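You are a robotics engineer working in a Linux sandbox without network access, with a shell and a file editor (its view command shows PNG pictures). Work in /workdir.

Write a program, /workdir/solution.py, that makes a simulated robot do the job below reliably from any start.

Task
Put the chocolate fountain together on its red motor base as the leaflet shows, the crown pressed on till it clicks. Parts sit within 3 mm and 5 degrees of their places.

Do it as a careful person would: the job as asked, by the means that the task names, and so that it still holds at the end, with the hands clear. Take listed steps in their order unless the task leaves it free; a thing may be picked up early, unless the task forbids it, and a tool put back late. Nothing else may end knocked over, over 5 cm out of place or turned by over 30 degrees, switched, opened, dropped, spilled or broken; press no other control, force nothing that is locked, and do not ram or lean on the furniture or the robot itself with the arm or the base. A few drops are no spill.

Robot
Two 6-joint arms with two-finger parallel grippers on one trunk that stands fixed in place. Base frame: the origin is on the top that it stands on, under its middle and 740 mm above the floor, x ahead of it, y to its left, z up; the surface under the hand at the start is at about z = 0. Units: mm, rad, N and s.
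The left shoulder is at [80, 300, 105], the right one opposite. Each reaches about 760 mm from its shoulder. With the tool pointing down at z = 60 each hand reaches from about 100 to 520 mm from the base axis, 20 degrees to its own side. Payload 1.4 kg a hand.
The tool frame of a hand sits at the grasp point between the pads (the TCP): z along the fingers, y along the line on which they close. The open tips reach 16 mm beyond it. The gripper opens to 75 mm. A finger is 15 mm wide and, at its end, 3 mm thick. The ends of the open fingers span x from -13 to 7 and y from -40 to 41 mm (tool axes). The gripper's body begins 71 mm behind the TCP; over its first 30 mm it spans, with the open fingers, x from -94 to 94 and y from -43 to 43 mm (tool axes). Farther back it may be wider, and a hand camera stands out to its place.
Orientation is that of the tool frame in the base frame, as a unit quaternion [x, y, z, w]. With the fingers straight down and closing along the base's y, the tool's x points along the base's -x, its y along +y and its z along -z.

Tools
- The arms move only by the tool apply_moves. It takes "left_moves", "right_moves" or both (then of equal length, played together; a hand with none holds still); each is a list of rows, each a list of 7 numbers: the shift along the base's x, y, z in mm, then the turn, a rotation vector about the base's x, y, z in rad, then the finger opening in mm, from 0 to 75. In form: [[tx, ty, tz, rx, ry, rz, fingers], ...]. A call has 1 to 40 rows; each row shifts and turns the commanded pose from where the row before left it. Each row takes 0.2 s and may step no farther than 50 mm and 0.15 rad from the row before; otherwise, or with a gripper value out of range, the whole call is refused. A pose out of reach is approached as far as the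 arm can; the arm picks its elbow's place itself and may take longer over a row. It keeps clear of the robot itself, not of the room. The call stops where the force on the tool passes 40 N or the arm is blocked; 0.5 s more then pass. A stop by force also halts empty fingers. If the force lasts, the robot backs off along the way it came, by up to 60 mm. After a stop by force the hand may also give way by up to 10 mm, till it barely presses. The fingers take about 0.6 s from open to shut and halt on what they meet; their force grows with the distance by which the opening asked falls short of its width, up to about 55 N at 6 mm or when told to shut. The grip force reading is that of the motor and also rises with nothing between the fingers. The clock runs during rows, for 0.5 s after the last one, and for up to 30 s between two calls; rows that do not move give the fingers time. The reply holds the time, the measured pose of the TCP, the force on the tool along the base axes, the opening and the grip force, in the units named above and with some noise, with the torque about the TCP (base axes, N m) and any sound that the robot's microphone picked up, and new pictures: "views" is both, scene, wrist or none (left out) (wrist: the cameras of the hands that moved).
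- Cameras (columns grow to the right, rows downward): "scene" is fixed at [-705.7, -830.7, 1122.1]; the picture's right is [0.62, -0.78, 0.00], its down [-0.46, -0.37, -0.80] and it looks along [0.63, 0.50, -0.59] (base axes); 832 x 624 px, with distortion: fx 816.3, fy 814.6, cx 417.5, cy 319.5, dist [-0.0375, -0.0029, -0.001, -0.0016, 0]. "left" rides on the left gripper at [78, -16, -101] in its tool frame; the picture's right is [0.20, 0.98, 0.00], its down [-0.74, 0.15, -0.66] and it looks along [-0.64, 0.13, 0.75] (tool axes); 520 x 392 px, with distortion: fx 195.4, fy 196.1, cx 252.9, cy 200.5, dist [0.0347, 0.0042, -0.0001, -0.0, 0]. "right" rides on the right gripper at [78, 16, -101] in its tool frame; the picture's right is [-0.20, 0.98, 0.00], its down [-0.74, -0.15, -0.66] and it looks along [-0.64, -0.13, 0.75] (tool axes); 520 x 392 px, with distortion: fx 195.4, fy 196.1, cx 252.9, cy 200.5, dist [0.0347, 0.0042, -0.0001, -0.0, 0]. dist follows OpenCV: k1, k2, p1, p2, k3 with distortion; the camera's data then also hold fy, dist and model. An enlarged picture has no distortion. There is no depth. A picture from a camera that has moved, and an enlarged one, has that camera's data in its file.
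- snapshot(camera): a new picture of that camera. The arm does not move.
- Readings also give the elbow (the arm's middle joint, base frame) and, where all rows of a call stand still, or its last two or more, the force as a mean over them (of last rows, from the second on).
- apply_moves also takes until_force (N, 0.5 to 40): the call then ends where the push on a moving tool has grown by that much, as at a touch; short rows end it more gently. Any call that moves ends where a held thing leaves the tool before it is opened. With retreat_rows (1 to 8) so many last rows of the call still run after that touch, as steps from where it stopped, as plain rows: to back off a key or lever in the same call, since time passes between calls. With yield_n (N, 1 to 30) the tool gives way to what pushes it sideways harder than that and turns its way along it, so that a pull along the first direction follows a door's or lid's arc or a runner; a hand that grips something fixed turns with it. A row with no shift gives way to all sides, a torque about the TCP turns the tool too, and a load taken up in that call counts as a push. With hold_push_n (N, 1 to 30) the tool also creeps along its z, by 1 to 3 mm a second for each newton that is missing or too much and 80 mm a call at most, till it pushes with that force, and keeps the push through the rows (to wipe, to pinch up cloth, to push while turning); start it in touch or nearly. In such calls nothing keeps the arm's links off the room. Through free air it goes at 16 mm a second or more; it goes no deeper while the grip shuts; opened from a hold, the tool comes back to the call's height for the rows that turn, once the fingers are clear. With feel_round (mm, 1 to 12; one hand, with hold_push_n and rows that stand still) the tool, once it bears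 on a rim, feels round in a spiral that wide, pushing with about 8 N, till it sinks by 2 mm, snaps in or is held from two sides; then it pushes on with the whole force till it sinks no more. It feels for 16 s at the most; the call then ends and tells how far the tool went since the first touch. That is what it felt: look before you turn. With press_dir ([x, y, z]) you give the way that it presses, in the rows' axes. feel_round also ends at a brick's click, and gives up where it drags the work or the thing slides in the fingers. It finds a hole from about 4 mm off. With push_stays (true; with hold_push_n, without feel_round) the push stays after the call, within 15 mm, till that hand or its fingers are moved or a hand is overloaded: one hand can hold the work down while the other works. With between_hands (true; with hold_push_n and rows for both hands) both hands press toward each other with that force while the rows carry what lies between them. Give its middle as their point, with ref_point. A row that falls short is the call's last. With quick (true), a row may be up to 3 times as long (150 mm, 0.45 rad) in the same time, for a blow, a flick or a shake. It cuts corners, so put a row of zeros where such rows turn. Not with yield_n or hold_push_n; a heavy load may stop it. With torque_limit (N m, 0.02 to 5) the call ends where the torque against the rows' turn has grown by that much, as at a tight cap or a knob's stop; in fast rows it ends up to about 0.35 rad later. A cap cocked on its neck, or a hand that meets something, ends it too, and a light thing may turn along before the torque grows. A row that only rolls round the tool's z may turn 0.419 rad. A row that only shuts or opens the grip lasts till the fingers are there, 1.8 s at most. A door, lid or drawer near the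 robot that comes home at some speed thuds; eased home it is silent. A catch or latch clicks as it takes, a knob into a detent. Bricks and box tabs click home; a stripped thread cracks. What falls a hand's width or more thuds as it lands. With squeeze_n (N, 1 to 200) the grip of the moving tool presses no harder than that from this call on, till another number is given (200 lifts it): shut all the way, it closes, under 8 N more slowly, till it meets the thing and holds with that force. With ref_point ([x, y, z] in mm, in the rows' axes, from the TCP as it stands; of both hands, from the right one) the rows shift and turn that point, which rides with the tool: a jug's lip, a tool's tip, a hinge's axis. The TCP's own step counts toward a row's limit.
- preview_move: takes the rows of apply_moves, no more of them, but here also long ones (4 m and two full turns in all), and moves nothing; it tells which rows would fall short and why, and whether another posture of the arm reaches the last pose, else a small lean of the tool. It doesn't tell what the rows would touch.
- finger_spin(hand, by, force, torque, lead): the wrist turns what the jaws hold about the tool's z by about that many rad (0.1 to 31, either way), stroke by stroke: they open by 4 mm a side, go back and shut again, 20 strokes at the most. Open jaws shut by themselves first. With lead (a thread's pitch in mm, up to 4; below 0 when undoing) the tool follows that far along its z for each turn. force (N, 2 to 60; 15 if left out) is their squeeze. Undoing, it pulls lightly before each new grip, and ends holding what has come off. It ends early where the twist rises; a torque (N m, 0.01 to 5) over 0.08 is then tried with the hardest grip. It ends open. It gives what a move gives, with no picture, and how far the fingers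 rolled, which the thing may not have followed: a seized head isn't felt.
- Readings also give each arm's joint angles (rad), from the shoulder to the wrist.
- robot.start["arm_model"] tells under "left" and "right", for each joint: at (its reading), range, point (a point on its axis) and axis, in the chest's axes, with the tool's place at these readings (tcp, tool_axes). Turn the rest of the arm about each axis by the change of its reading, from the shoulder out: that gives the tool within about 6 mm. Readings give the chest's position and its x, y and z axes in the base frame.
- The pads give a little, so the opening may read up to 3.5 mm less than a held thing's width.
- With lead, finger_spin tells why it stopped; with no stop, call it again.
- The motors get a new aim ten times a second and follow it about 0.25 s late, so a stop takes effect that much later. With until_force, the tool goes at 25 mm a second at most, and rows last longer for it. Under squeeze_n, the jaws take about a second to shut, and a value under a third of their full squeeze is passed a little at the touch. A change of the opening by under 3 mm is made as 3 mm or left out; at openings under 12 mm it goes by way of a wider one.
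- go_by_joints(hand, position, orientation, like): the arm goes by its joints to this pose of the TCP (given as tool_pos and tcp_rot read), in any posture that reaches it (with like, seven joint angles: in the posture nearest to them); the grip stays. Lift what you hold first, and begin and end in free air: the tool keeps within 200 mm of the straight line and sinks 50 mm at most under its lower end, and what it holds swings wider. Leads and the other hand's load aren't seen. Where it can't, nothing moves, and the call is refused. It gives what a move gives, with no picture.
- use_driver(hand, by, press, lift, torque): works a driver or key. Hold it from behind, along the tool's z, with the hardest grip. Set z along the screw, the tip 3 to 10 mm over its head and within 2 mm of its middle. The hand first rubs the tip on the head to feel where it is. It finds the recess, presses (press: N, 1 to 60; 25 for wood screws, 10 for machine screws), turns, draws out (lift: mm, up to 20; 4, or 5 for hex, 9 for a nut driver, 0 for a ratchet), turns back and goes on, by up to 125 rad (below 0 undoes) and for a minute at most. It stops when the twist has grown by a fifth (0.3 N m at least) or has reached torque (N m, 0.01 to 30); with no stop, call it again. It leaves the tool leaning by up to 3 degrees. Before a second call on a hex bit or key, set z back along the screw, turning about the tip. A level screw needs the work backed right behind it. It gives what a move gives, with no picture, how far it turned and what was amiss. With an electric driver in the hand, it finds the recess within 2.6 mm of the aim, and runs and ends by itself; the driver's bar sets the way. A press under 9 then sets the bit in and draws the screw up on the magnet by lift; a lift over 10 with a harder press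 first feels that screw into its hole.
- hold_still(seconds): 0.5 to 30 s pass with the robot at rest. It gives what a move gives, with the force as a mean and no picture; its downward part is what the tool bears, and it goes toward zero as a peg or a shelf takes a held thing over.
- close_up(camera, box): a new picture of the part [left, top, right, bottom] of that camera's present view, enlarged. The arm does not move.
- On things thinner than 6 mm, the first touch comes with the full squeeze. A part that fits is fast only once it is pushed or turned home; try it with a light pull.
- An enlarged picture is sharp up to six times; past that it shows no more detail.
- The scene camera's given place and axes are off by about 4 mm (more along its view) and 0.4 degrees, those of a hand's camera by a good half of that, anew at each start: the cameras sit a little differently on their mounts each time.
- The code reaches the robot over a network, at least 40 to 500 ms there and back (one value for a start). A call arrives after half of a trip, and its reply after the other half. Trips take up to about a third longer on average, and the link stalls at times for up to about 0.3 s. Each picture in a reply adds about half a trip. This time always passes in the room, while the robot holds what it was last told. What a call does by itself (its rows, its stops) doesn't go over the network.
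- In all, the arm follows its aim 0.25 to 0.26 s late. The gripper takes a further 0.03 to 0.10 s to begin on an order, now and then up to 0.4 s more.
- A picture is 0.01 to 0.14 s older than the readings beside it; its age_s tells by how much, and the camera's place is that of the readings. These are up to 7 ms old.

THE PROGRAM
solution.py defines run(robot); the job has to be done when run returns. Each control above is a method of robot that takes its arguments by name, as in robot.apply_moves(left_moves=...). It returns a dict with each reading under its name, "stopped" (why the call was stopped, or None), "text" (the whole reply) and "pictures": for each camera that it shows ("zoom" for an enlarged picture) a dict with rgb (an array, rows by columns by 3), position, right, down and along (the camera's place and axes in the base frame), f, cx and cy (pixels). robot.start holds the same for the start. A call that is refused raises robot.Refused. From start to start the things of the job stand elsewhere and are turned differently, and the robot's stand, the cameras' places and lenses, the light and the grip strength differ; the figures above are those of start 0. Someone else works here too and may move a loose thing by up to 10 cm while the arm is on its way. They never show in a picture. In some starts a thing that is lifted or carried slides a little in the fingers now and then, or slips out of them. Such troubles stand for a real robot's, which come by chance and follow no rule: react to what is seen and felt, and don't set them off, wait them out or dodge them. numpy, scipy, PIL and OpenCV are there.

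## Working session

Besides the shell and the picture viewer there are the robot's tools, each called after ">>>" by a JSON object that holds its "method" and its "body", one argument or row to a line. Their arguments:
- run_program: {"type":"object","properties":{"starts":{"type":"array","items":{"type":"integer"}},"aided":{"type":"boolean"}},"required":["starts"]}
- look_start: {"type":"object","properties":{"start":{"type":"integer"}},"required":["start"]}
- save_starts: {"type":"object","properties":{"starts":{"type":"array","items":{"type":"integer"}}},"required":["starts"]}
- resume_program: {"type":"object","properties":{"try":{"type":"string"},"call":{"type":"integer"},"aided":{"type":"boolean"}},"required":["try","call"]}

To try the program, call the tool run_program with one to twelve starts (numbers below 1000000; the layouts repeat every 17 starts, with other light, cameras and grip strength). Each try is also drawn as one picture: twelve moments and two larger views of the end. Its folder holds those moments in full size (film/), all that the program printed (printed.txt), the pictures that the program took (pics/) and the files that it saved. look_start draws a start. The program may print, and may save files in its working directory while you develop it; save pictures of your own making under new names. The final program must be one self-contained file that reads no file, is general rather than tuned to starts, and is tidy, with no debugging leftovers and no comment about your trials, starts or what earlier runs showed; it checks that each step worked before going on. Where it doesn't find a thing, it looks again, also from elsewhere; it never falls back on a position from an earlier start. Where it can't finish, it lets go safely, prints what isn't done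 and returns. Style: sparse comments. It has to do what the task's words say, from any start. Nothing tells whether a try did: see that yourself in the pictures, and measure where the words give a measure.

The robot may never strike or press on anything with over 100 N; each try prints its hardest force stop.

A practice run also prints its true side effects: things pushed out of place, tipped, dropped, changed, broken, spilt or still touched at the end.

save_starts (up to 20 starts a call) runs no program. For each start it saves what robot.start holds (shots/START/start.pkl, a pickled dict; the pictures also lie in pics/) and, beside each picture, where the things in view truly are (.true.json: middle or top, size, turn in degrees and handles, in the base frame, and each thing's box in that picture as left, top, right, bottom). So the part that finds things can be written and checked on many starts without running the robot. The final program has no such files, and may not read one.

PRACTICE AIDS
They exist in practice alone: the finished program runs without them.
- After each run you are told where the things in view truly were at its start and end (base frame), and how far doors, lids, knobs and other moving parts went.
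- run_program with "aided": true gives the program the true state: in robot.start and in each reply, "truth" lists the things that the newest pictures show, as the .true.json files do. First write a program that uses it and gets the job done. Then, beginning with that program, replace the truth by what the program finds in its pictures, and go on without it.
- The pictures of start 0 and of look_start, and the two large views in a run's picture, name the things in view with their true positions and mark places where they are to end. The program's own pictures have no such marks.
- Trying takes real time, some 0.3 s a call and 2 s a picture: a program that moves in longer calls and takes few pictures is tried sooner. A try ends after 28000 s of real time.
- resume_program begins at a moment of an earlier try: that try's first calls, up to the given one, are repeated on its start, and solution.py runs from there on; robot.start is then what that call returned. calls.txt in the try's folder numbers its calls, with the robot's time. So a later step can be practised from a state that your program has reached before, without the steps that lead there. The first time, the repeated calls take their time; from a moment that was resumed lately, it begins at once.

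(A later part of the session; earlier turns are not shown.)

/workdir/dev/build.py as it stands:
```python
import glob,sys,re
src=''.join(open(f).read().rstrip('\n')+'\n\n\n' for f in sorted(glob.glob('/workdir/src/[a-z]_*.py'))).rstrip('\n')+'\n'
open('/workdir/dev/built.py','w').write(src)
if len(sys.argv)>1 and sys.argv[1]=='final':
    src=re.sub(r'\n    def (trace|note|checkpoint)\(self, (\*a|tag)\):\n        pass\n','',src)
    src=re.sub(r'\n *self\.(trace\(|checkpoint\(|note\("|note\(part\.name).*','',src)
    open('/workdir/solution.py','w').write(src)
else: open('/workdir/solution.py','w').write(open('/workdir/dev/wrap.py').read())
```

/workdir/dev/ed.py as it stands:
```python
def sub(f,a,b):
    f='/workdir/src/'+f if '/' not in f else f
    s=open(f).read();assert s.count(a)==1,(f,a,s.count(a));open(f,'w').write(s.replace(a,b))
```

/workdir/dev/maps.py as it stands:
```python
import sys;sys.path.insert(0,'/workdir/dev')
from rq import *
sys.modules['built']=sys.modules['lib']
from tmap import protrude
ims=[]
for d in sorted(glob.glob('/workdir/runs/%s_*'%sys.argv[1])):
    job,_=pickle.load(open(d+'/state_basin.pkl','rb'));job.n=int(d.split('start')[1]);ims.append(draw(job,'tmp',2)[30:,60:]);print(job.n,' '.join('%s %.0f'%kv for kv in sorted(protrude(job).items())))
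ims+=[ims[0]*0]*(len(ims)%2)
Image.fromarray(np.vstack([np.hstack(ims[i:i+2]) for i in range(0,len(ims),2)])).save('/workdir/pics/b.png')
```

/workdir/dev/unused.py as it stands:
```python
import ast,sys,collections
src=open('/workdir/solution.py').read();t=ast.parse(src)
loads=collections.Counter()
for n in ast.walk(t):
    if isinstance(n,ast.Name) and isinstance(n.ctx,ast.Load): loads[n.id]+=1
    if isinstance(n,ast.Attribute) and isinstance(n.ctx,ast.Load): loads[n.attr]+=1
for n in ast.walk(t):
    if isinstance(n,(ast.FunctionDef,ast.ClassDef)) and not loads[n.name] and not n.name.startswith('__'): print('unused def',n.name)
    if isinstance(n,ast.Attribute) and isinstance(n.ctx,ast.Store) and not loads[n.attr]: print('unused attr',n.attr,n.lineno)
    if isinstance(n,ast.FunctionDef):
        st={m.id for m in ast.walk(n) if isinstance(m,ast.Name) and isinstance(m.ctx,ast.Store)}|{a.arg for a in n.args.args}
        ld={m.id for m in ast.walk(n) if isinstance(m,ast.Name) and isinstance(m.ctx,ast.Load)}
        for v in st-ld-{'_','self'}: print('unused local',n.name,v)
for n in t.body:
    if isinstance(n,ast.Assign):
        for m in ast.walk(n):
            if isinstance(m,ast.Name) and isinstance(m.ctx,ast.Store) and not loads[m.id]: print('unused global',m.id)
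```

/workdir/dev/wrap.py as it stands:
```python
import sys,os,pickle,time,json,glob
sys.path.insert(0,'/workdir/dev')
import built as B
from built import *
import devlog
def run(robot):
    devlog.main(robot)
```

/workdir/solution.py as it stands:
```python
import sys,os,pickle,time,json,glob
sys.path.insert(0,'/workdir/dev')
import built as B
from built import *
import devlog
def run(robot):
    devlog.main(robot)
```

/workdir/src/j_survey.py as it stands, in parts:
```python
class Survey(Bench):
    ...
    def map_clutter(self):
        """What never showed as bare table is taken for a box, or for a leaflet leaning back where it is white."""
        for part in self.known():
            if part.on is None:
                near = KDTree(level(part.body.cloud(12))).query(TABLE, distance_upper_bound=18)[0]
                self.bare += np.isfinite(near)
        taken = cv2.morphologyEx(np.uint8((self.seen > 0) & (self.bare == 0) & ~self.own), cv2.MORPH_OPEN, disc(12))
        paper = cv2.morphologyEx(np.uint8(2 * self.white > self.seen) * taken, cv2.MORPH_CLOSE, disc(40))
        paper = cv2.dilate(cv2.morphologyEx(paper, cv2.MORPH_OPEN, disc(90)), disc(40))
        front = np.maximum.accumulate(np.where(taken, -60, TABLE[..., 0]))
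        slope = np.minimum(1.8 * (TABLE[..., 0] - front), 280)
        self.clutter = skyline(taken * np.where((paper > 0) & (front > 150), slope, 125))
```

View /workdir/pics/a.png

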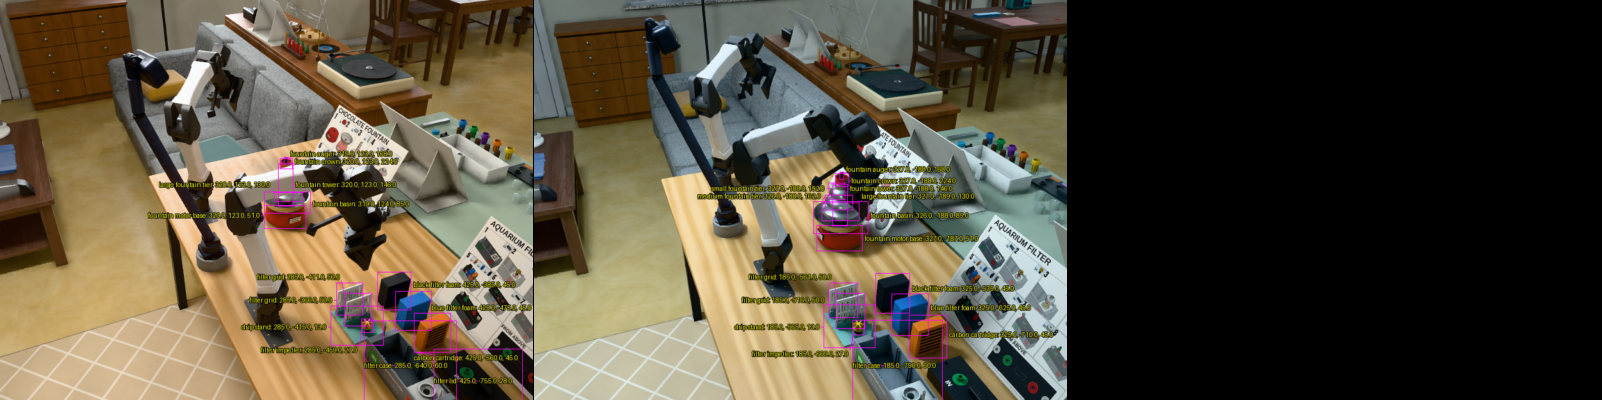

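View /workdir/pics/b.png

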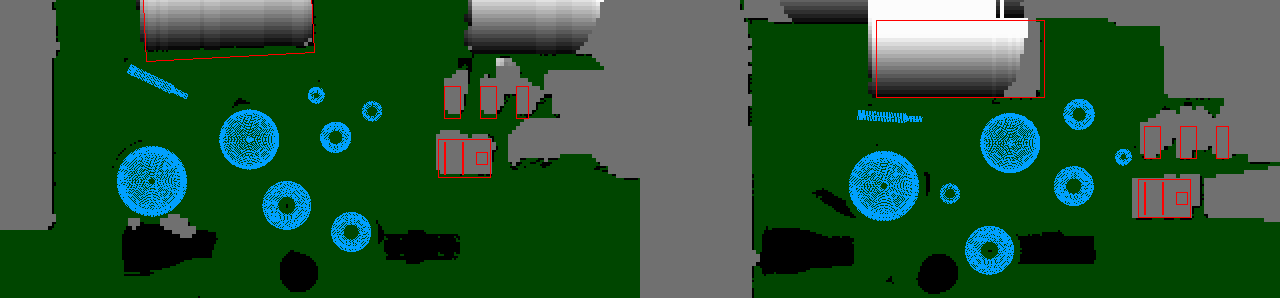

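```bash
cd /workdir/dev; python - <<'EOF'
from ed import sub
sub('j_survey.py','np.uint8(2 * self.white > self.seen)','np.uint8(3 * self.white > self.seen)')
sub('/workdir/dev/maps.py',"ims.append(draw","job.map_clutter();ims.append(draw")
EOF
cd ..; python dev/maps.py 060; grep "  crown call" runs/060_start115/log.txt | sed 's/ lag .*grip/ g/' | cut -c1-120; ls runs/03[34]_start17/
```

```text
114 blac 13 blue 13 carb 7 filt 6
115 blac 14 blue 10 carb 15 filt 6
  crown call556 h 188.1 err [-2.4  1.8] lean 0.3 -> 169.4 F [ 0.5 -0.1  1. ] g 39.5 [257.0, 277.0] 0
  crown call560 h 172.3 err [-0.2  1.1] lean 0.4 -> 169.4 F [-0.6 -0.2  1.4] g 39.5 [241.0, 261.0] 1
  crown call561 h 161.6 err [0.1 0.6] lean 0.4 -> -169.4 F [-0.5  0.5  0.3] g 39.5 [230.0, 251.0] 0
  crown call567 h 161.3 err [0.1 0.9] lean 0.4 -> 154.0 F [-0.5  0.5  0.3] g 39.5 [230.0, 251.0] 0
  crown call571 h 156.1 err [-0.4  0.6] lean 0.3 -> 154.0 F [0.1 0.6 0.9] g 39.5 [225.0, 246.0] 0
  crown call575 h 156.1 err [-0.4  0.6] lean 0.3 -> 154.0 F [-0.3  0.4 -0.4] g 39.5 [225.0, 245.0] 0
  crown call579 h 156.1 err [-0.4  0.6] lean 0.3 -> 154.0 F [0.1 0.  0.2] g 39.5 [225.0, 245.0] 0
  crown call583 h 156.4 err [-0.2  0.3] lean 0.2 -> 154.0 F [ 0.6  0.  -1. ] g 39.5 [225.0, 245.0] 0
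  crown call584 h 154.3 err [2.  0.4] lean 1.7 -> -154.0 F [-0.3  0.5  2.9] g 39.5 [223.0, 244.0] 1
  crown call588 h 156.5 err [-1.7 -0.9] lean 0.3 -> 154.0 F [-0.5  0.1 -1.4] g 39.5 [225.0, 246.0] 0
  crown call592 h 157.6 err [-1.2 -0.8] lean 0.4 -> 154.0 F [-0.6 -1.3 -1.2] g 39.5 [227.0, 247.0] 0
  crown call596 h 157.2 err [-0.8 -0.7] lean 0.2 -> 154.0 F [-0.1 -0.7 -0.1] g 39.5 [226.0, 247.0] 0
  crown call600 h 155.1 err [-1.9 -0.6] lean 0.2 -> 154.0 F [-0.4 -1.1  1. ] g 39.5 [224.0, 244.0] 0
  crown call604 h 156.3 err [-0.2 -0.2] lean 0.2 -> 154.0 F [ 0.4 -0.2 -0.2] g 39.5 [225.0, 246.0] 1
  crown call605 h 151.5 err [-0.7 -1.2] lean 0.9 -> -154.0 F [ 0.5 -0.4  0.4] g 39.5 [220.0, 241.0] 1
  crown call609 h 158.2 err [-0.6 -0.7] lean 0.5 -> 154.0 F [ 0.3  0.5 -1.4] g 39.5 [227.0, 248.0] 1
  crown call613 h 157.2 err [-0.3 -0.5] lean 0.3 -> 154.0 F [ 0.2 -0.7  0.7] g 39.5 [226.0, 247.0] 1
  crown call617 h 157.2 err [-0.2 -0.5] lean 0.3 -> 154.0 F [-0.1  0.   0.1] g 39.5 [226.0, 247.0] 1
  crown call621 h 157.1 err [0.1 1.3] lean 0.2 -> 154.0 F [-0.4  0.7 -0.8] g 39.5 [226.0, 246.0] 1
  crown call625 h 157.0 err [-0.1  1.3] lean 0.1 -> 154.0 F [-0.7 -0.2 -0.2] g 39.5 [226.0, 246.0] 1
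  crown call629 h 155.9 err [1.5 0.9] lean 0.5 -> 154.0 F [ 0.6  0.2 -0.5] g 39.5 [225.0, 245.0] 1
  crown call633 h 155.7 err [-0.   0.6] lean 0.3 -> 154.0 F [-1.7 -0.3 -1.3] g 39.5 [224.0, 245.0] 1
  crown call634 h 148.0 err [0.1 1.3] lean 0.4 -> -154.0 F [ 0.3  0.  -0.2] g 39.5 [216.0, 237.0] 1
  crown call638 h 146.7 err [1.  0.7] lean 0.9 -> 0.0 F [0.6 0.  0.9] g 39.5 [215.0, 236.0] 1
  crown call640 h 145.7 err [-0.3  1.3] lean 0.9 -> 4.0 F [-1.   0.6  6.9] g 39.3 [215.0, 236.0] 1
  crown call641 h 144.5 err [-0.7  0.3] lean 0.9 -> 8.0 F [-1.3  0.   9.3] g 39.3 [214.0, 236.0] 1
  crown call642 h 141.7 err [-1.6  0.7] lean 0.4 -> 12.0 F [ 0.   0.5 10.6] g 39.3 [214.0, 236.0] 1
  crown call643 h 139.2 err [-2.3  1.7] lean 0.7 -> 16.0 F [-0.9  0.9 14.7] g 39.3 [214.0, 235.0] 1
  crown call644 h 137.6 err [-3.3  0.6] lean 0.8 -> 20.0 F [-0.3  1.3 16.1] g 39.3 [214.0, 234.0] 0
  crown call653 h 145.3 err [0.1 0.5] lean 0.1 -> -1.0 [214.0, 234.0] 0
calls.txt
film.png
log.txt
printed.txt
solution.py
survey.pkl
```

View /workdir/pics/b.png

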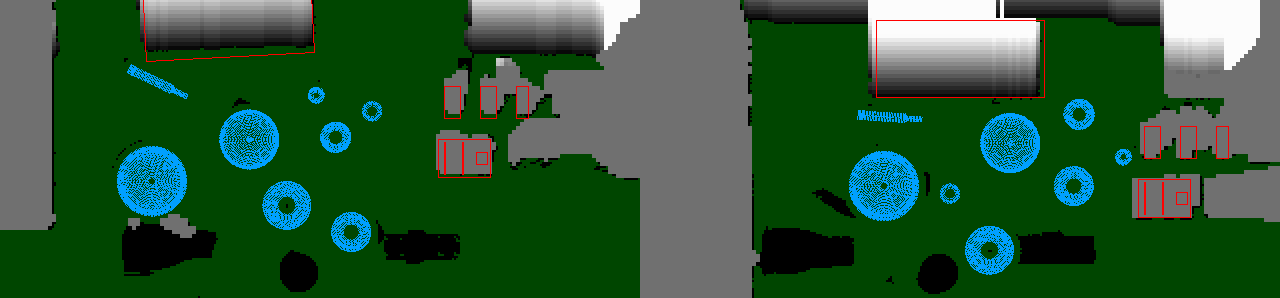

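```bash
cd /workdir && cp -r src dev/bak/src_061 && cat dev/cfg.json && python dev/build.py final && python dev/unused.py; awk 'length>120' solution.py | head; wc -l solution.py; python -c "import solution; print('ok')"; cp solution.py dev/bak/solution_061.py
```

```text
{"wrap":["install","take","put_on","set_down","recover","search","find"],"attempts":15}
1983 solution.py
ok
```

```bash
cd /workdir && sed -n 1,520p solution.py
```

```text
"""Assembles the chocolate fountain: basin, tower, three tiers, auger, crown."""
import contextlib
import functools

import cv2
import numpy as np
from scipy.linalg import block_diag
from scipy.sparse.csgraph import dijkstra
from scipy.spatial import ConvexHull, KDTree
from scipy.spatial.transform import Rotation

EX, EY, UP = np.eye(3)
FLIP = np.diag([-1.0, 1.0, -1.0])
RNG = np.random.default_rng(0)
norm = np.linalg.norm
rad = np.radians


class Trouble(Exception):
    """A step did not work out."""


class OutOfReach(Trouble):
    """A hand cannot go where it should."""


class Blocked(Trouble):
    """The map of the table leaves no room for a move."""


class Lost(Trouble):
    """A part has to be looked for again."""

    def __init__(self, part):
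        super().__init__("the %s is not where it should be" % part.name)
        self.part = part


def unit(v):
    return v / np.maximum(norm(v, axis=-1, keepdims=True), 1e-12)


def rot(w):
    w = np.asarray(w, float)
    return Rotation.from_rotvec(w.reshape(-1, 3)).as_matrix().reshape(w.shape[:-1] + (3, 3))


def rotvec(R):
    return Rotation.from_matrix(R).as_rotvec()


def about(axis, angle):
    return rot(np.multiply.outer(angle, axis))


def apply(R, v):
    return np.einsum("...ij,...j->...i", R, v)


def swing(a, b):
    """Rotation vector of the shortest turn from direction a to direction b."""
    c = np.cross(a, b)
    return unit(c) * np.arctan2(norm(c, axis=-1), (a * b).sum(-1))[..., None]


def level(v):
    return np.asarray(v, float) * [1, 1, 0]


def bearing(v):
    return np.arctan2(v[..., 1], v[..., 0])


def polar(angle):
    return np.stack([np.cos(angle), np.sin(angle), np.zeros_like(angle)], -1)


def combinations(*values):
    return [grid.ravel() for grid in np.meshgrid(*values, indexing="ij")]


def best_of(options, size=2):
    """The option (merit, ...) with the highest merit."""
    return max(options, key=lambda option: option[0], default=(0,) + (None,) * (size - 1))


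def batches(array, size):
    return np.split(array, range(size, len(array), size))


def shifted(point):
    """Turns a twist (shift, turn) about the origin into the same twist about a point."""
    A = np.eye(6)
    A[:3, 3:] = np.cross(np.eye(3), point).T
    return A


def hand_rotation(heading, tilt):
    """Tool axes with the fingers leaning from straight down towards a heading."""
    return about(UP, heading) @ about(EY, -np.asarray(tilt)) @ FLIP


class Shape:
    """A turned part: its section as (radius, height), anticlockwise.
    A third entry marks a crisp edge (1), or the start of a ribbed stretch that has an outline only from afar (2)."""

    def __init__(self, *section):
        self.rz = np.array([v[:2] for v in section], float)
        self.crisp, self.ribbed = (np.array([v[2:] == (mark,) for v in section]) for mark in (1, 2))
        self.step = np.roll(self.rz, -1, 0) - self.rz
        self.normal = unit(self.step[:, ::-1] * [1, -1])
        self.radius, self.height = self.rz.max(0)

    @functools.cache
    def cloud(self, spacing):
        """Points all over the surface."""
        rings = []
        for start, step in zip(self.rz, self.step):
            for r, z in np.linspace(start, start + step, int(norm(step) / spacing) + 1, endpoint=False):
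                if all(np.hypot(r - a, z - b) > spacing / 3 for a, b in rings):
                    rings.append((r, z))
        return np.vstack([r * polar(np.linspace(0, 2 * np.pi, int(7 * r / spacing) + 2)[1:]) + z * UP
                          for r, z in rings])

    def contour(self, rho, h, spacing):
        """Points, tangents and outward directions of the edges seen from (rho, 0, h)."""
        rows = []
        for i, (r, z) in enumerate(self.rz):
            before, after = self.normal[i - 1], self.normal[i]
            if self.ribbed[i] and spacing < 2.5:
                continue
            if r > 0:
                n = max(int(2 * np.pi * r / spacing), 12)
                phi = (np.arange(n) + 0.5) * 2 * np.pi / n
                f0, f1 = (m[0] * (rho * np.cos(phi) - r) + m[1] * (h - z) > 0 for m in (before, after))
                phi = phi[(f0 != f1) | (f0 & self.crisp[i])]
                rows.append(np.broadcast_arrays(r, z, phi, 0, 1, 0, *unit(before + after)))
            length = norm(self.step[i])
            if after[0] > 0.05 and length > 3:
                cos = (r - after[1] * (h - z) / after[0]) / rho
                if abs(cos) < 0.97:
                    n = max(int(length / spacing), 1)
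                    rr, zz = (self.rz[i] + np.outer((np.arange(n) + 0.5) / n, self.step[i])).T
                    dr, dz = self.step[i] / length
                    for phi in (np.arccos(cos), -np.arccos(cos)):
                        rows.append(np.broadcast_arrays(rr, zz, phi, dr, 0, dz, *after))
        r, z, phi, tr, tp, tz, nr, nz = np.hstack([np.array(row, float) for row in rows])
        c, s = np.cos(phi), np.sin(phi)
        return (np.c_[r * c, r * s, z], np.c_[tr * c - tp * s, tr * s + tp * c, tz], np.c_[nr * c, nr * s, nz])

    def blocks(self, X, D):
        """Which of the sight lines X + t D (0 < t < 1) meet the part."""
        (nr, nz), c = self.normal.T, (self.normal * self.rz).sum(1)
        dd, xd, xx = ((a[:, :2] * b[:, :2]).sum(1)[:, None] for a, b in ((D, D), (X, D), (X, X)))
        u, v = c - nz * X[:, 2:], -nz * D[:, 2:]
        A, B, C = nr ** 2 * dd - v * v, nr ** 2 * xd - u * v, nr ** 2 * xx - u * u
        root = np.sqrt(np.maximum(B * B - A * C, 0))
        hit = np.zeros(len(X), bool)
        for t in (-B + root, -B - root):
            t = t / np.where(np.abs(A) < 1e-9, 1e-9, A)
            r = np.sqrt(np.maximum(dd * t * t + 2 * xd * t + xx, 0)) - self.rz[:, 0]
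            z = X[:, 2:] + t * D[:, 2:] - self.rz[:, 1]
            s = (r * self.step[:, 0] + z * self.step[:, 1]) / (self.step ** 2).sum(1)
            hit |= ((t > 0) & (t < 1) & (s >= 0) & (s <= 1) & (np.abs(r * nr + z * nz) < 0.02)).any(1)
        return hit


def tier_shape(bore, *dome):
    return Shape(*dome, (bore + 2.5, 21.1, 1), (bore + 2.5, 33.05, 1), (bore, 33.05, 1), (bore, 18.55, 1),
                 (dome[-1][0] - 1, dome[-1][1] - 2), (dome[0][0] - 2, 0))


SHAPES = {
    "base": Shape((0, 0), (66, 0), (66, 3.2), (70, 3.2), (74, 11.5), (66, 62), (61.4, 66), (7.9, 66, 1), (7.9, 86.5),
                  (6.7, 88), (4, 88, 1), (4, 99.8), (2.6, 101), (0, 101)),
    "basin": Shape((8.6, 0, 1), (62, 0), (70.8, 5.2), (83.3, 32.5), (87, 35.4), (87, 36.1, 1), (81.4, 34.6, 1),
                   (70.5, 8.3, 1), (12.8, 2.1, 1), (12.8, 18.1, 1), (11.8, 19.1, 1), (8.6, 19.1, 1)),
    "tower": Shape((13.3, 0, 1), (24.5, 0, 1), (24.5, 61.7, 1), (22, 61.7), (22, 93.7, 1), (19.5, 93.7),
                   (19.5, 123.75, 1), (17, 123.75), (17, 154, 1), (13.3, 154, 1)),
    "large": tier_shape(22.5, (60, 0, 1), (58, 8.15, 1), (42, 17)),
    "medium": tier_shape(20, (49, 0, 1), (47.6, 6.2), (36.6, 17.6)),
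    "small": tier_shape(17.5, (38, 0, 1), (36, 7.5), (29.8, 17.3)),
    "auger": Shape((4.8, 0, 1), (11.35, 0, 1), (11.35, 16, 1), (10.8, 16, 2), (10.8, 117, 2), (6, 124), (6, 160, 1),
                   (0, 160), (0, 14), (4.8, 14)),
    "crown": Shape((18.35, 0, 1), (20, 0, 1), (20, 19.8, 1), (17.3, 19.8, 1), (16.4, 18.9, 1), (16.4, 12.2),
                   (8.1, 12.2, 1), (8.1, 9.6, 1), (17.5, 9.6), (17.5, 0.9, 1)),
}
# The parts that can lie on their side, and the height of their axis then.
SIDES = dict(auger=11.3, tower=23.5, crown=20)


class Body:
    """A part in space: the middle of its underside and the direction of its axis."""

    def __init__(self, name, foot, axis=UP):
        self.name, self.shape = name, SHAPES[name]
        self.foot, self.axis = np.array(foot, float), unit(np.array(axis, float))

    def at(self, height):
        return self.foot + height * self.axis

    @property
    def middle(self):
        return self.at(self.shape.height / 2)

    @property
    def lying(self):
        return abs(self.axis[2]) < 0.7

    def moved(self, R=np.eye(3), shift=0.0, pivot=0.0):
        return Body(self.name, R @ (self.foot - pivot) + pivot + shift, R @ self.axis)

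    def frame(self, eye):
        side = unit(np.cross(self.axis, eye - self.foot + 1e-6))
        return np.array([np.cross(side, self.axis), side, self.axis])

    def cloud(self, spacing):
        return self.shape.cloud(spacing) @ self.frame(self.foot + [1, 2, 3]) + self.foot

    def contour(self, eye, spacing):
        F = self.frame(eye)
        rho, _, h = F @ (eye - self.foot)
        points, tangents, outward = self.shape.contour(rho, h, spacing)
        return points @ F + self.foot, tangents @ F, outward @ F

    def blocks(self, X, eye):
        F = self.frame(eye)
        return self.shape.blocks((X - self.foot) @ F.T, (eye - X) @ F.T)


def resting(name, place, axis=UP):
    """A part on the table with its middle over a place: on an end or on its side, whichever is nearer the axis."""
    half = SHAPES[name].height / 2
    axis, height = (unit(level(axis)), SIDES[name]) if abs(axis[2]) < 0.7 else (np.sign(axis[2]) * UP, half)
    return Body(name, level(place) + height * UP - half * axis, axis)


class Hull:
    """A convex piece of the robot that may hide things."""

    def __init__(self, corners):
        self.planes = ConvexHull(corners).equations

    def blocks(self, X, eye):
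        n, c = self.planes[:, :3], self.planes[:, 3]
        rate = (eye - X) @ n.T
        t = -(X @ n.T + c) / np.where(np.abs(rate) < 1e-9, 1e-9, rate)
        return np.where(rate < 0, t, 0).max(1, initial=0) < np.where(rate >= 0, t, 1).min(1, initial=1)


class Balls:
    def __init__(self, centres, radii):
        self.centres, self.radii = centres, radii

    def blocks(self, X, eye):
        d, c = X - eye, self.centres - eye
        dd, dc, cc = (d * d).sum(1)[:, None], d @ c.T, (c * c).sum(1)
        t = np.clip(dc / dd, 0, 1)
        return ((cc - 2 * t * dc + t * t * dd < self.radii ** 2) & (cc > self.radii ** 2)).any(1)


class Chain:
    """Kinematics of one arm; angles count from upper arm upright, forearm ahead, fingers down."""
    UPPER = np.array([0, 0, 264.0])
    FORE = np.array([245.0, 0, 60])
    WRIST = np.array([0, 0, -74.0])
    TOOL = np.array([44.0, 0, 166.3])
    SHOULDER = np.array([20.0, 0, 105])
    ZERO = np.array([0, 0, 1, 1, 1, 0]) * np.pi / 2
    USED = [0, 1, 3, 4, 5, 6]

    def __init__(self, model):
        self.foot = level(model["point"][0])
        s = np.sign(model["axis"][0][2])
        self.sign = np.array([s, 1, 1, 1, -s, -s])
        ends = np.array([self.angles(e) for e in np.array(model["range"]).T])
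        self.low, self.high = ends.min(0), ends.max(0)

    def angles(self, reading):
        return self.sign * (np.asarray(reading)[self.USED] - self.ZERO)

    def links(self, q):
        """Shoulder, elbow, wrist, roll centre, TCP and the tool's axes."""
        q = np.asarray(q)
        R = about(UP, q[..., 0])
        points = [self.foot + R @ self.SHOULDER]
        for i, link in enumerate((self.UPPER, self.FORE, self.WRIST)):
            R = R @ about(EY, q[..., i + 1])
            points.append(points[-1] + R @ link)
        R = R @ about(EX, q[..., 4]) @ about(UP, q[..., 5]) @ FLIP
        return points + [points[-1] + R @ self.TOOL, R]

    def forward(self, q):
        return self.links(q)[-2:]

    def screws(self, q):
        """The twist that each joint gives the hand, and the lever of the hand's weight about it."""
        shoulder, elbow, wrist, centre, _, R = self.links(q)
        plane = about(UP, q[..., 0])
        pitch = plane[..., 1]
        side = (plane @ about(EY, q[..., 1:4].sum(-1)))[..., 0]
        axes = np.stack(np.broadcast_arrays(UP, pitch, pitch, pitch, side, -R[..., 2]), -2)
        points = np.stack(np.broadcast_arrays(self.foot, shoulder, elbow, wrist, centre, centre), -2)
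        weight = (centre + 80 * R[..., 2])[..., None, :]
        lever = (np.cross(weight - points, -UP) * axes).sum(-1) / 1000
        return np.concatenate([np.cross(points, axes), axes], -1), lever

    def inverse(self, p, R):
        """Joint angles for TCP poses, and how far they stay from the joints' and the reach's limits."""
        w = p - R @ self.TOOL - self.foot
        yaw = np.arctan2(w[..., 1], w[..., 0])
        M = about(UP, -yaw) @ R @ FLIP
        pitch = np.arctan2(M[..., 0, 2], M[..., 2, 2])
        out = np.hypot(w[..., 0], w[..., 1])
        x = out - self.SHOULDER[0] - self.WRIST[2] * np.sin(pitch)
        z = w[..., 2] - self.SHOULDER[2] - self.WRIST[2] * np.cos(pitch)
        a, b, d = norm(self.UPPER), norm(self.FORE), np.hypot(x, z)
        bend = np.arccos(np.clip((d * d - a * a - b * b) / (2 * a * b), -1, 1))
        q2 = np.arctan2(x, z) - np.arctan2(b * np.sin(bend), a + b * np.cos(bend))
        q3 = bend - np.arctan2(self.FORE[0], self.FORE[2])
        q = np.stack([yaw, q2, q3, pitch - q2 - q3, -np.arcsin(np.clip(M[..., 1, 2], -1, 1)),
                      np.arctan2(M[..., 1, 0], M[..., 1, 1])], -1)
        room = np.minimum(q - self.low, self.high - q).min(-1)
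        return q, np.minimum.reduce([room, (bend - 0.4) / 2, (out - 60) / 200])


class View:
    """A picture with its camera and the things that may block its sight."""
    BINS = 8

    def __init__(self, picture, blockers=()):
        self.rgb = np.asarray(picture["rgb"], np.uint8)
        self.eye = np.array(picture["position"], float)
        self.axes = np.array([picture[k] for k in ("right", "down", "along")], float)
        self.f = np.array([picture["f"], picture.get("fy", picture["f"])], float)
        self.centre = np.array([picture["cx"], picture["cy"]], float)
        self.dist = np.array(picture.get("dist", np.zeros(5)), float)
        self.size = np.array(self.rgb.shape[1::-1])
        self.image = (255 * (np.arange(256) / 255) ** 0.7).astype(np.float32)[self.rgb]
        self.blockers = list(blockers)

    def project(self, P):
        c = (P - self.eye) @ self.axes.T
        xy = np.clip(c[..., :2] / np.maximum(c[..., 2:], 1e-6), -2, 2)
        x, y = xy[..., 0], xy[..., 1]
        k1, k2, p1, p2, k3 = self.dist
        r2 = x * x + y * y
        g = 1 + r2 * (k1 + r2 * (k2 + r2 * k3))
        uv = np.stack([x * g + 2 * p1 * x * y + p2 * (r2 + 2 * x * x),
                       y * g + p1 * (r2 + 2 * y * y) + 2 * p2 * x * y], -1)
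        return np.where(c[..., 2:] > 1, uv * self.f + self.centre, -1e4)

    def inside(self, uv, border=3):
        return ((uv > border) & (uv < self.size - 1 - border)).all(-1)

    def sees(self, P, others=()):
        seen = self.inside(self.project(P))
        for b in [*self.blockers, *others]:
            if seen.any():
                seen[seen] = ~b.blocks(P[seen], self.eye)
        return seen

    def scale(self, point):
        """Pixels per millimetre at a point."""
        return self.f[0] / max((point - self.eye) @ self.axes[2], 20)

    def sample(self, image, uv):
        flat = uv.reshape(-1, uv.shape[-2], 2).astype(np.float32)
        out = cv2.remap(image, flat[..., 0], flat[..., 1], cv2.INTER_LINEAR, borderMode=cv2.BORDER_REPLICATE)
        return out.reshape(uv.shape[:-1] + image.shape[2:])

    def lookup(self, mask, P):
        """Which points fall on a mask's pixels."""
        uv = self.project(P)
        inside = self.inside(uv)
        u, v = np.moveaxis(np.rint(uv).astype(int) * inside[..., None], -1, 0)
        return inside & (mask[v, u] > 0)

    @functools.lru_cache(2)
    def ridges(self):
        """The strength and direction of the edges, thinned to one pixel."""
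        smooth = cv2.GaussianBlur(self.image, (0, 0), 0.8)
        gx, gy = (cv2.Sobel(smooth, -1, *d) / 8 for d in ((1, 0), (0, 1)))
        xx, xy, yy = (gx * gx).mean(2), (gx * gy).mean(2), (gy * gy).mean(2)
        angle, power = np.arctan2(2 * xy, xx - yy) / 2, np.hypot(2 * xy, xx - yy)
        grid = np.indices(angle.shape, np.float32)[::-1].transpose(1, 2, 0)
        step = np.stack([np.cos(angle), np.sin(angle)], -1)
        ridge = power >= np.maximum(self.sample(power, grid + step), self.sample(power, grid - step))
        return ridge * power / (power + 16), angle

    @functools.lru_cache(12)
    def edge_map(self, tolerance):
        """For each direction, how near a pixel lies to an edge of that direction, less what is usual around it."""
        (strength, angle), layers = self.ridges(), []
        for k in range(self.BINS):
            thin = strength * np.square(np.square(np.square(np.cos(angle - k * np.pi / self.BINS))))
            near = cv2.GaussianBlur(cv2.dilate(thin, np.ones((tolerance + 1,) * 2)), (0, 0), 0.4 * tolerance)
            layers.append(np.rint(100 * near - 70 * cv2.blur(near, (6 * tolerance + 1,) * 2)).astype(np.int8))
        return np.array(layers)

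    def edge_score(self, uv, normals, tolerance):
        k = np.round(np.arctan2(normals[:, 1], normals[:, 0]) * self.BINS / np.pi).astype(int) % self.BINS
        u, v = (np.clip(np.rint(uv[..., i]).astype(int), 0, self.size[i] - 1) for i in (0, 1))
        return self.edge_map(tolerance)[k, v, u] * self.inside(uv, 1) / 100


class Outline:
    """The visible edges of some bodies in a view, and how they shift as the bodies move about a pivot."""

    def __init__(self, view, bodies, others, pivot, pitch):
        parts = [b.contour(view.eye, pitch / view.scale(b.middle)) for b in bodies]
        P, T, N = (np.vstack(a) for a in zip(*parts))
        seen = view.sees(P + 0.25 * N, [*bodies, *others])
        self.points, T = P[seen], T[seen]
        self.uv = view.project(self.points)
        slope = np.stack([(view.project(self.points + 0.01 * e) - self.uv) * 100 for e in np.eye(3)], -1)
        self.tangent = unit(apply(slope, T))
        self.normal = self.tangent[:, ::-1] * [1, -1]
        self.motion = np.concatenate([slope, np.cross((self.points - pivot)[:, None], slope)], -1)
        self.across = np.einsum("ni,nij->nj", self.normal, self.motion)

    def edges(self, view, reach):
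        """Offsets and strengths of the edges in the picture along each normal."""
        d = np.arange(-reach - 2, reach + 2.1, 0.5)
        uv = self.uv[:, None] + d[:, None] * self.normal[:, None]
        line = sum(view.sample(view.image, uv + t * self.tangent[:, None]) for t in (-1.5, 0, 1.5)) / 3
        line = cv2.GaussianBlur(line, (7, 1), 1.2)
        g = norm(line[:, 2:] - line[:, :-2], axis=2) / np.sqrt(3)
        a, b, c = g[:, :-2], g[:, 1:-1], g[:, 2:]
        offset = d[2:-2] + 0.25 * np.clip((a - c) / np.minimum(a - 2 * b + c, -1e-6), -2, 2)
        shoulder = cv2.dilate(g, np.ones((1, 9)))[:, 1:-1]
        return offset, ((b >= a) & (b > c) & (b > 0.45 * shoulder)) * b * b / (b * b + 9)


class Match:
    """Bodies fitted to a view: their twist from the guess, its information, and the share of edges found."""

    def __init__(self, guess, pivot, twist, info=None, score=0.0, count=0):
        self.guess, self.pivot, self.twist, self.info, self.score, self.count = guess, pivot, twist, info, score, count
        self.bodies = [self.carry(b) for b in guess]

    def carry(self, body):
        return body.moved(rot(self.twist[3:]), self.twist[:3], self.pivot)


def polish(view, bodies, others, pivot, prior, twist):
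    """Pulls the outline onto the nearest edges."""
    for width in (2.5, 1.5, 1.0):
        line = Outline(view, Match(bodies, pivot, twist).bodies, others, pivot + twist[:3], 3.0)
        if len(line.uv) < 12:
            return Match(bodies, pivot, twist, np.zeros((6, 6)))
        offset, strength = line.edges(view, 2 * width + 1)
        rows, step = np.arange(len(offset)), np.zeros(6)
        for _ in range(5):
            weights = strength * np.exp(-0.5 * ((offset - (line.across @ step)[:, None]) / (0.7 * width)) ** 2)
            pick = weights.argmax(1)
            weight = weights[rows, pick]
            info = line.across.T @ (weight[:, None] * line.across) * 0.5
            step = np.linalg.solve(info + prior, line.across.T @ (weight * offset[rows, pick]) * 0.5 - prior @ twist)
        twist = np.r_[twist[:3] + step[:3], rotvec(rot(step[3:]) @ rot(twist[3:]))]
    return Match(bodies, pivot, twist, info, weight.mean(), len(weight))


def fit(view, bodies, spread, others=(), pivot=None):
    """Fits bodies as one rigid thing; spread holds the doubt in their shift and their turn about the pivot."""
    pivot = bodies[0].middle if pivot is None else pivot
    cov = np.diag(np.square(spread)) if np.ndim(spread) == 1 else spread
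    prior = np.linalg.inv(cov)
    pitch = max(3.0, max(b.shape.radius * view.scale(b.middle) for b in bodies) / 9)
    line = Outline(view, bodies, others, pivot, pitch)
    if len(line.uv) < 12:
        return Match(bodies, pivot, np.zeros(6), np.zeros((6, 6)))
    extent = np.sqrt(np.einsum("ni,ij,nj->n", line.across, cov, line.across).mean())
    seeds = [np.zeros(6)]
    if extent > 1.5:
        twists = RNG.multivariate_normal(np.zeros(6), cov, 3000)
        stiffness = line.across.T @ line.across / len(line.uv)
        for tolerance in [t for t in (16, 8, 4) if t < extent / 1.5] + [2, 2]:
            moves = ((some @ line.motion.reshape(-1, 6).T).reshape(len(some), -1, 2) for some in batches(twists, 300))
            score = np.concatenate([view.edge_score(line.uv + move, line.normal, tolerance).mean(1) for move in moves])
            score -= 0.003 * ((twists @ prior) * twists).sum(1)
            best = twists[np.argsort(-score)[:60]]
            jitter = np.linalg.inv(stiffness / (0.45 * tolerance) ** 2 + 4 * prior)
            twists = np.vstack([best, np.repeat(best, 20, 0) + RNG.multivariate_normal(np.zeros(6), jitter, 1200)])
        seeds = [best[0]]
        for t in best:
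            if len(seeds) < 3 and all((t - s) @ stiffness @ (t - s) > 4 for s in seeds):
                seeds.append(t)
        seeds.append(np.zeros(6))
    matches = [polish(view, bodies, others, pivot, prior, s) for s in seeds]
    most = max(m.count for m in matches) or 1
    best = max(matches, key=lambda m: m.score * min(1, 1.3 * m.count / most) - 0.002 * m.twist @ prior @ m.twist)
    return polish(view, bodies, others, pivot, prior, best.twist)


FINGER = np.array([(6, 0, 17), (-9, 0, 17), (6, 4, 17), (-9, 4, 17), (8, -1, -58), (8, 26, -58), (-70, -1, -58),
                   (-70, 26, -58), (8, 24, -42), (-60, 0, -35)], float)
PALM = np.array([(x, y, z) for x in (-94, 10) for y in (-46, 46) for z in (-57, -190)], float)


def hand_hulls(p, R, opening):
    fingers = [(FINGER + [0, opening / 2, 0]) * [1, s, 1] for s in (1, -1)]
    return [Hull(corners @ R.T + p) for corners in fingers + [PALM]]


class Belief:
    """One Gaussian estimate of the arms' and cameras' errors and of the parts' poses."""

    def __init__(self):
        self.x, self.P, self.slots = np.zeros(0), np.zeros((0, 0)), {}

    def add(self, key, sigmas):
        self.slots[key] = slice(len(self.x), len(self.x) + len(sigmas))
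        self.x, self.P = np.r_[self.x, np.zeros(len(sigmas))], block_diag(self.P, np.diag(np.square(sigmas)))

    def __getitem__(self, key):
        return self.x[self.slots[key]]

    def columns(self, key, block):
        J = np.zeros((len(block), len(self.x)))
```

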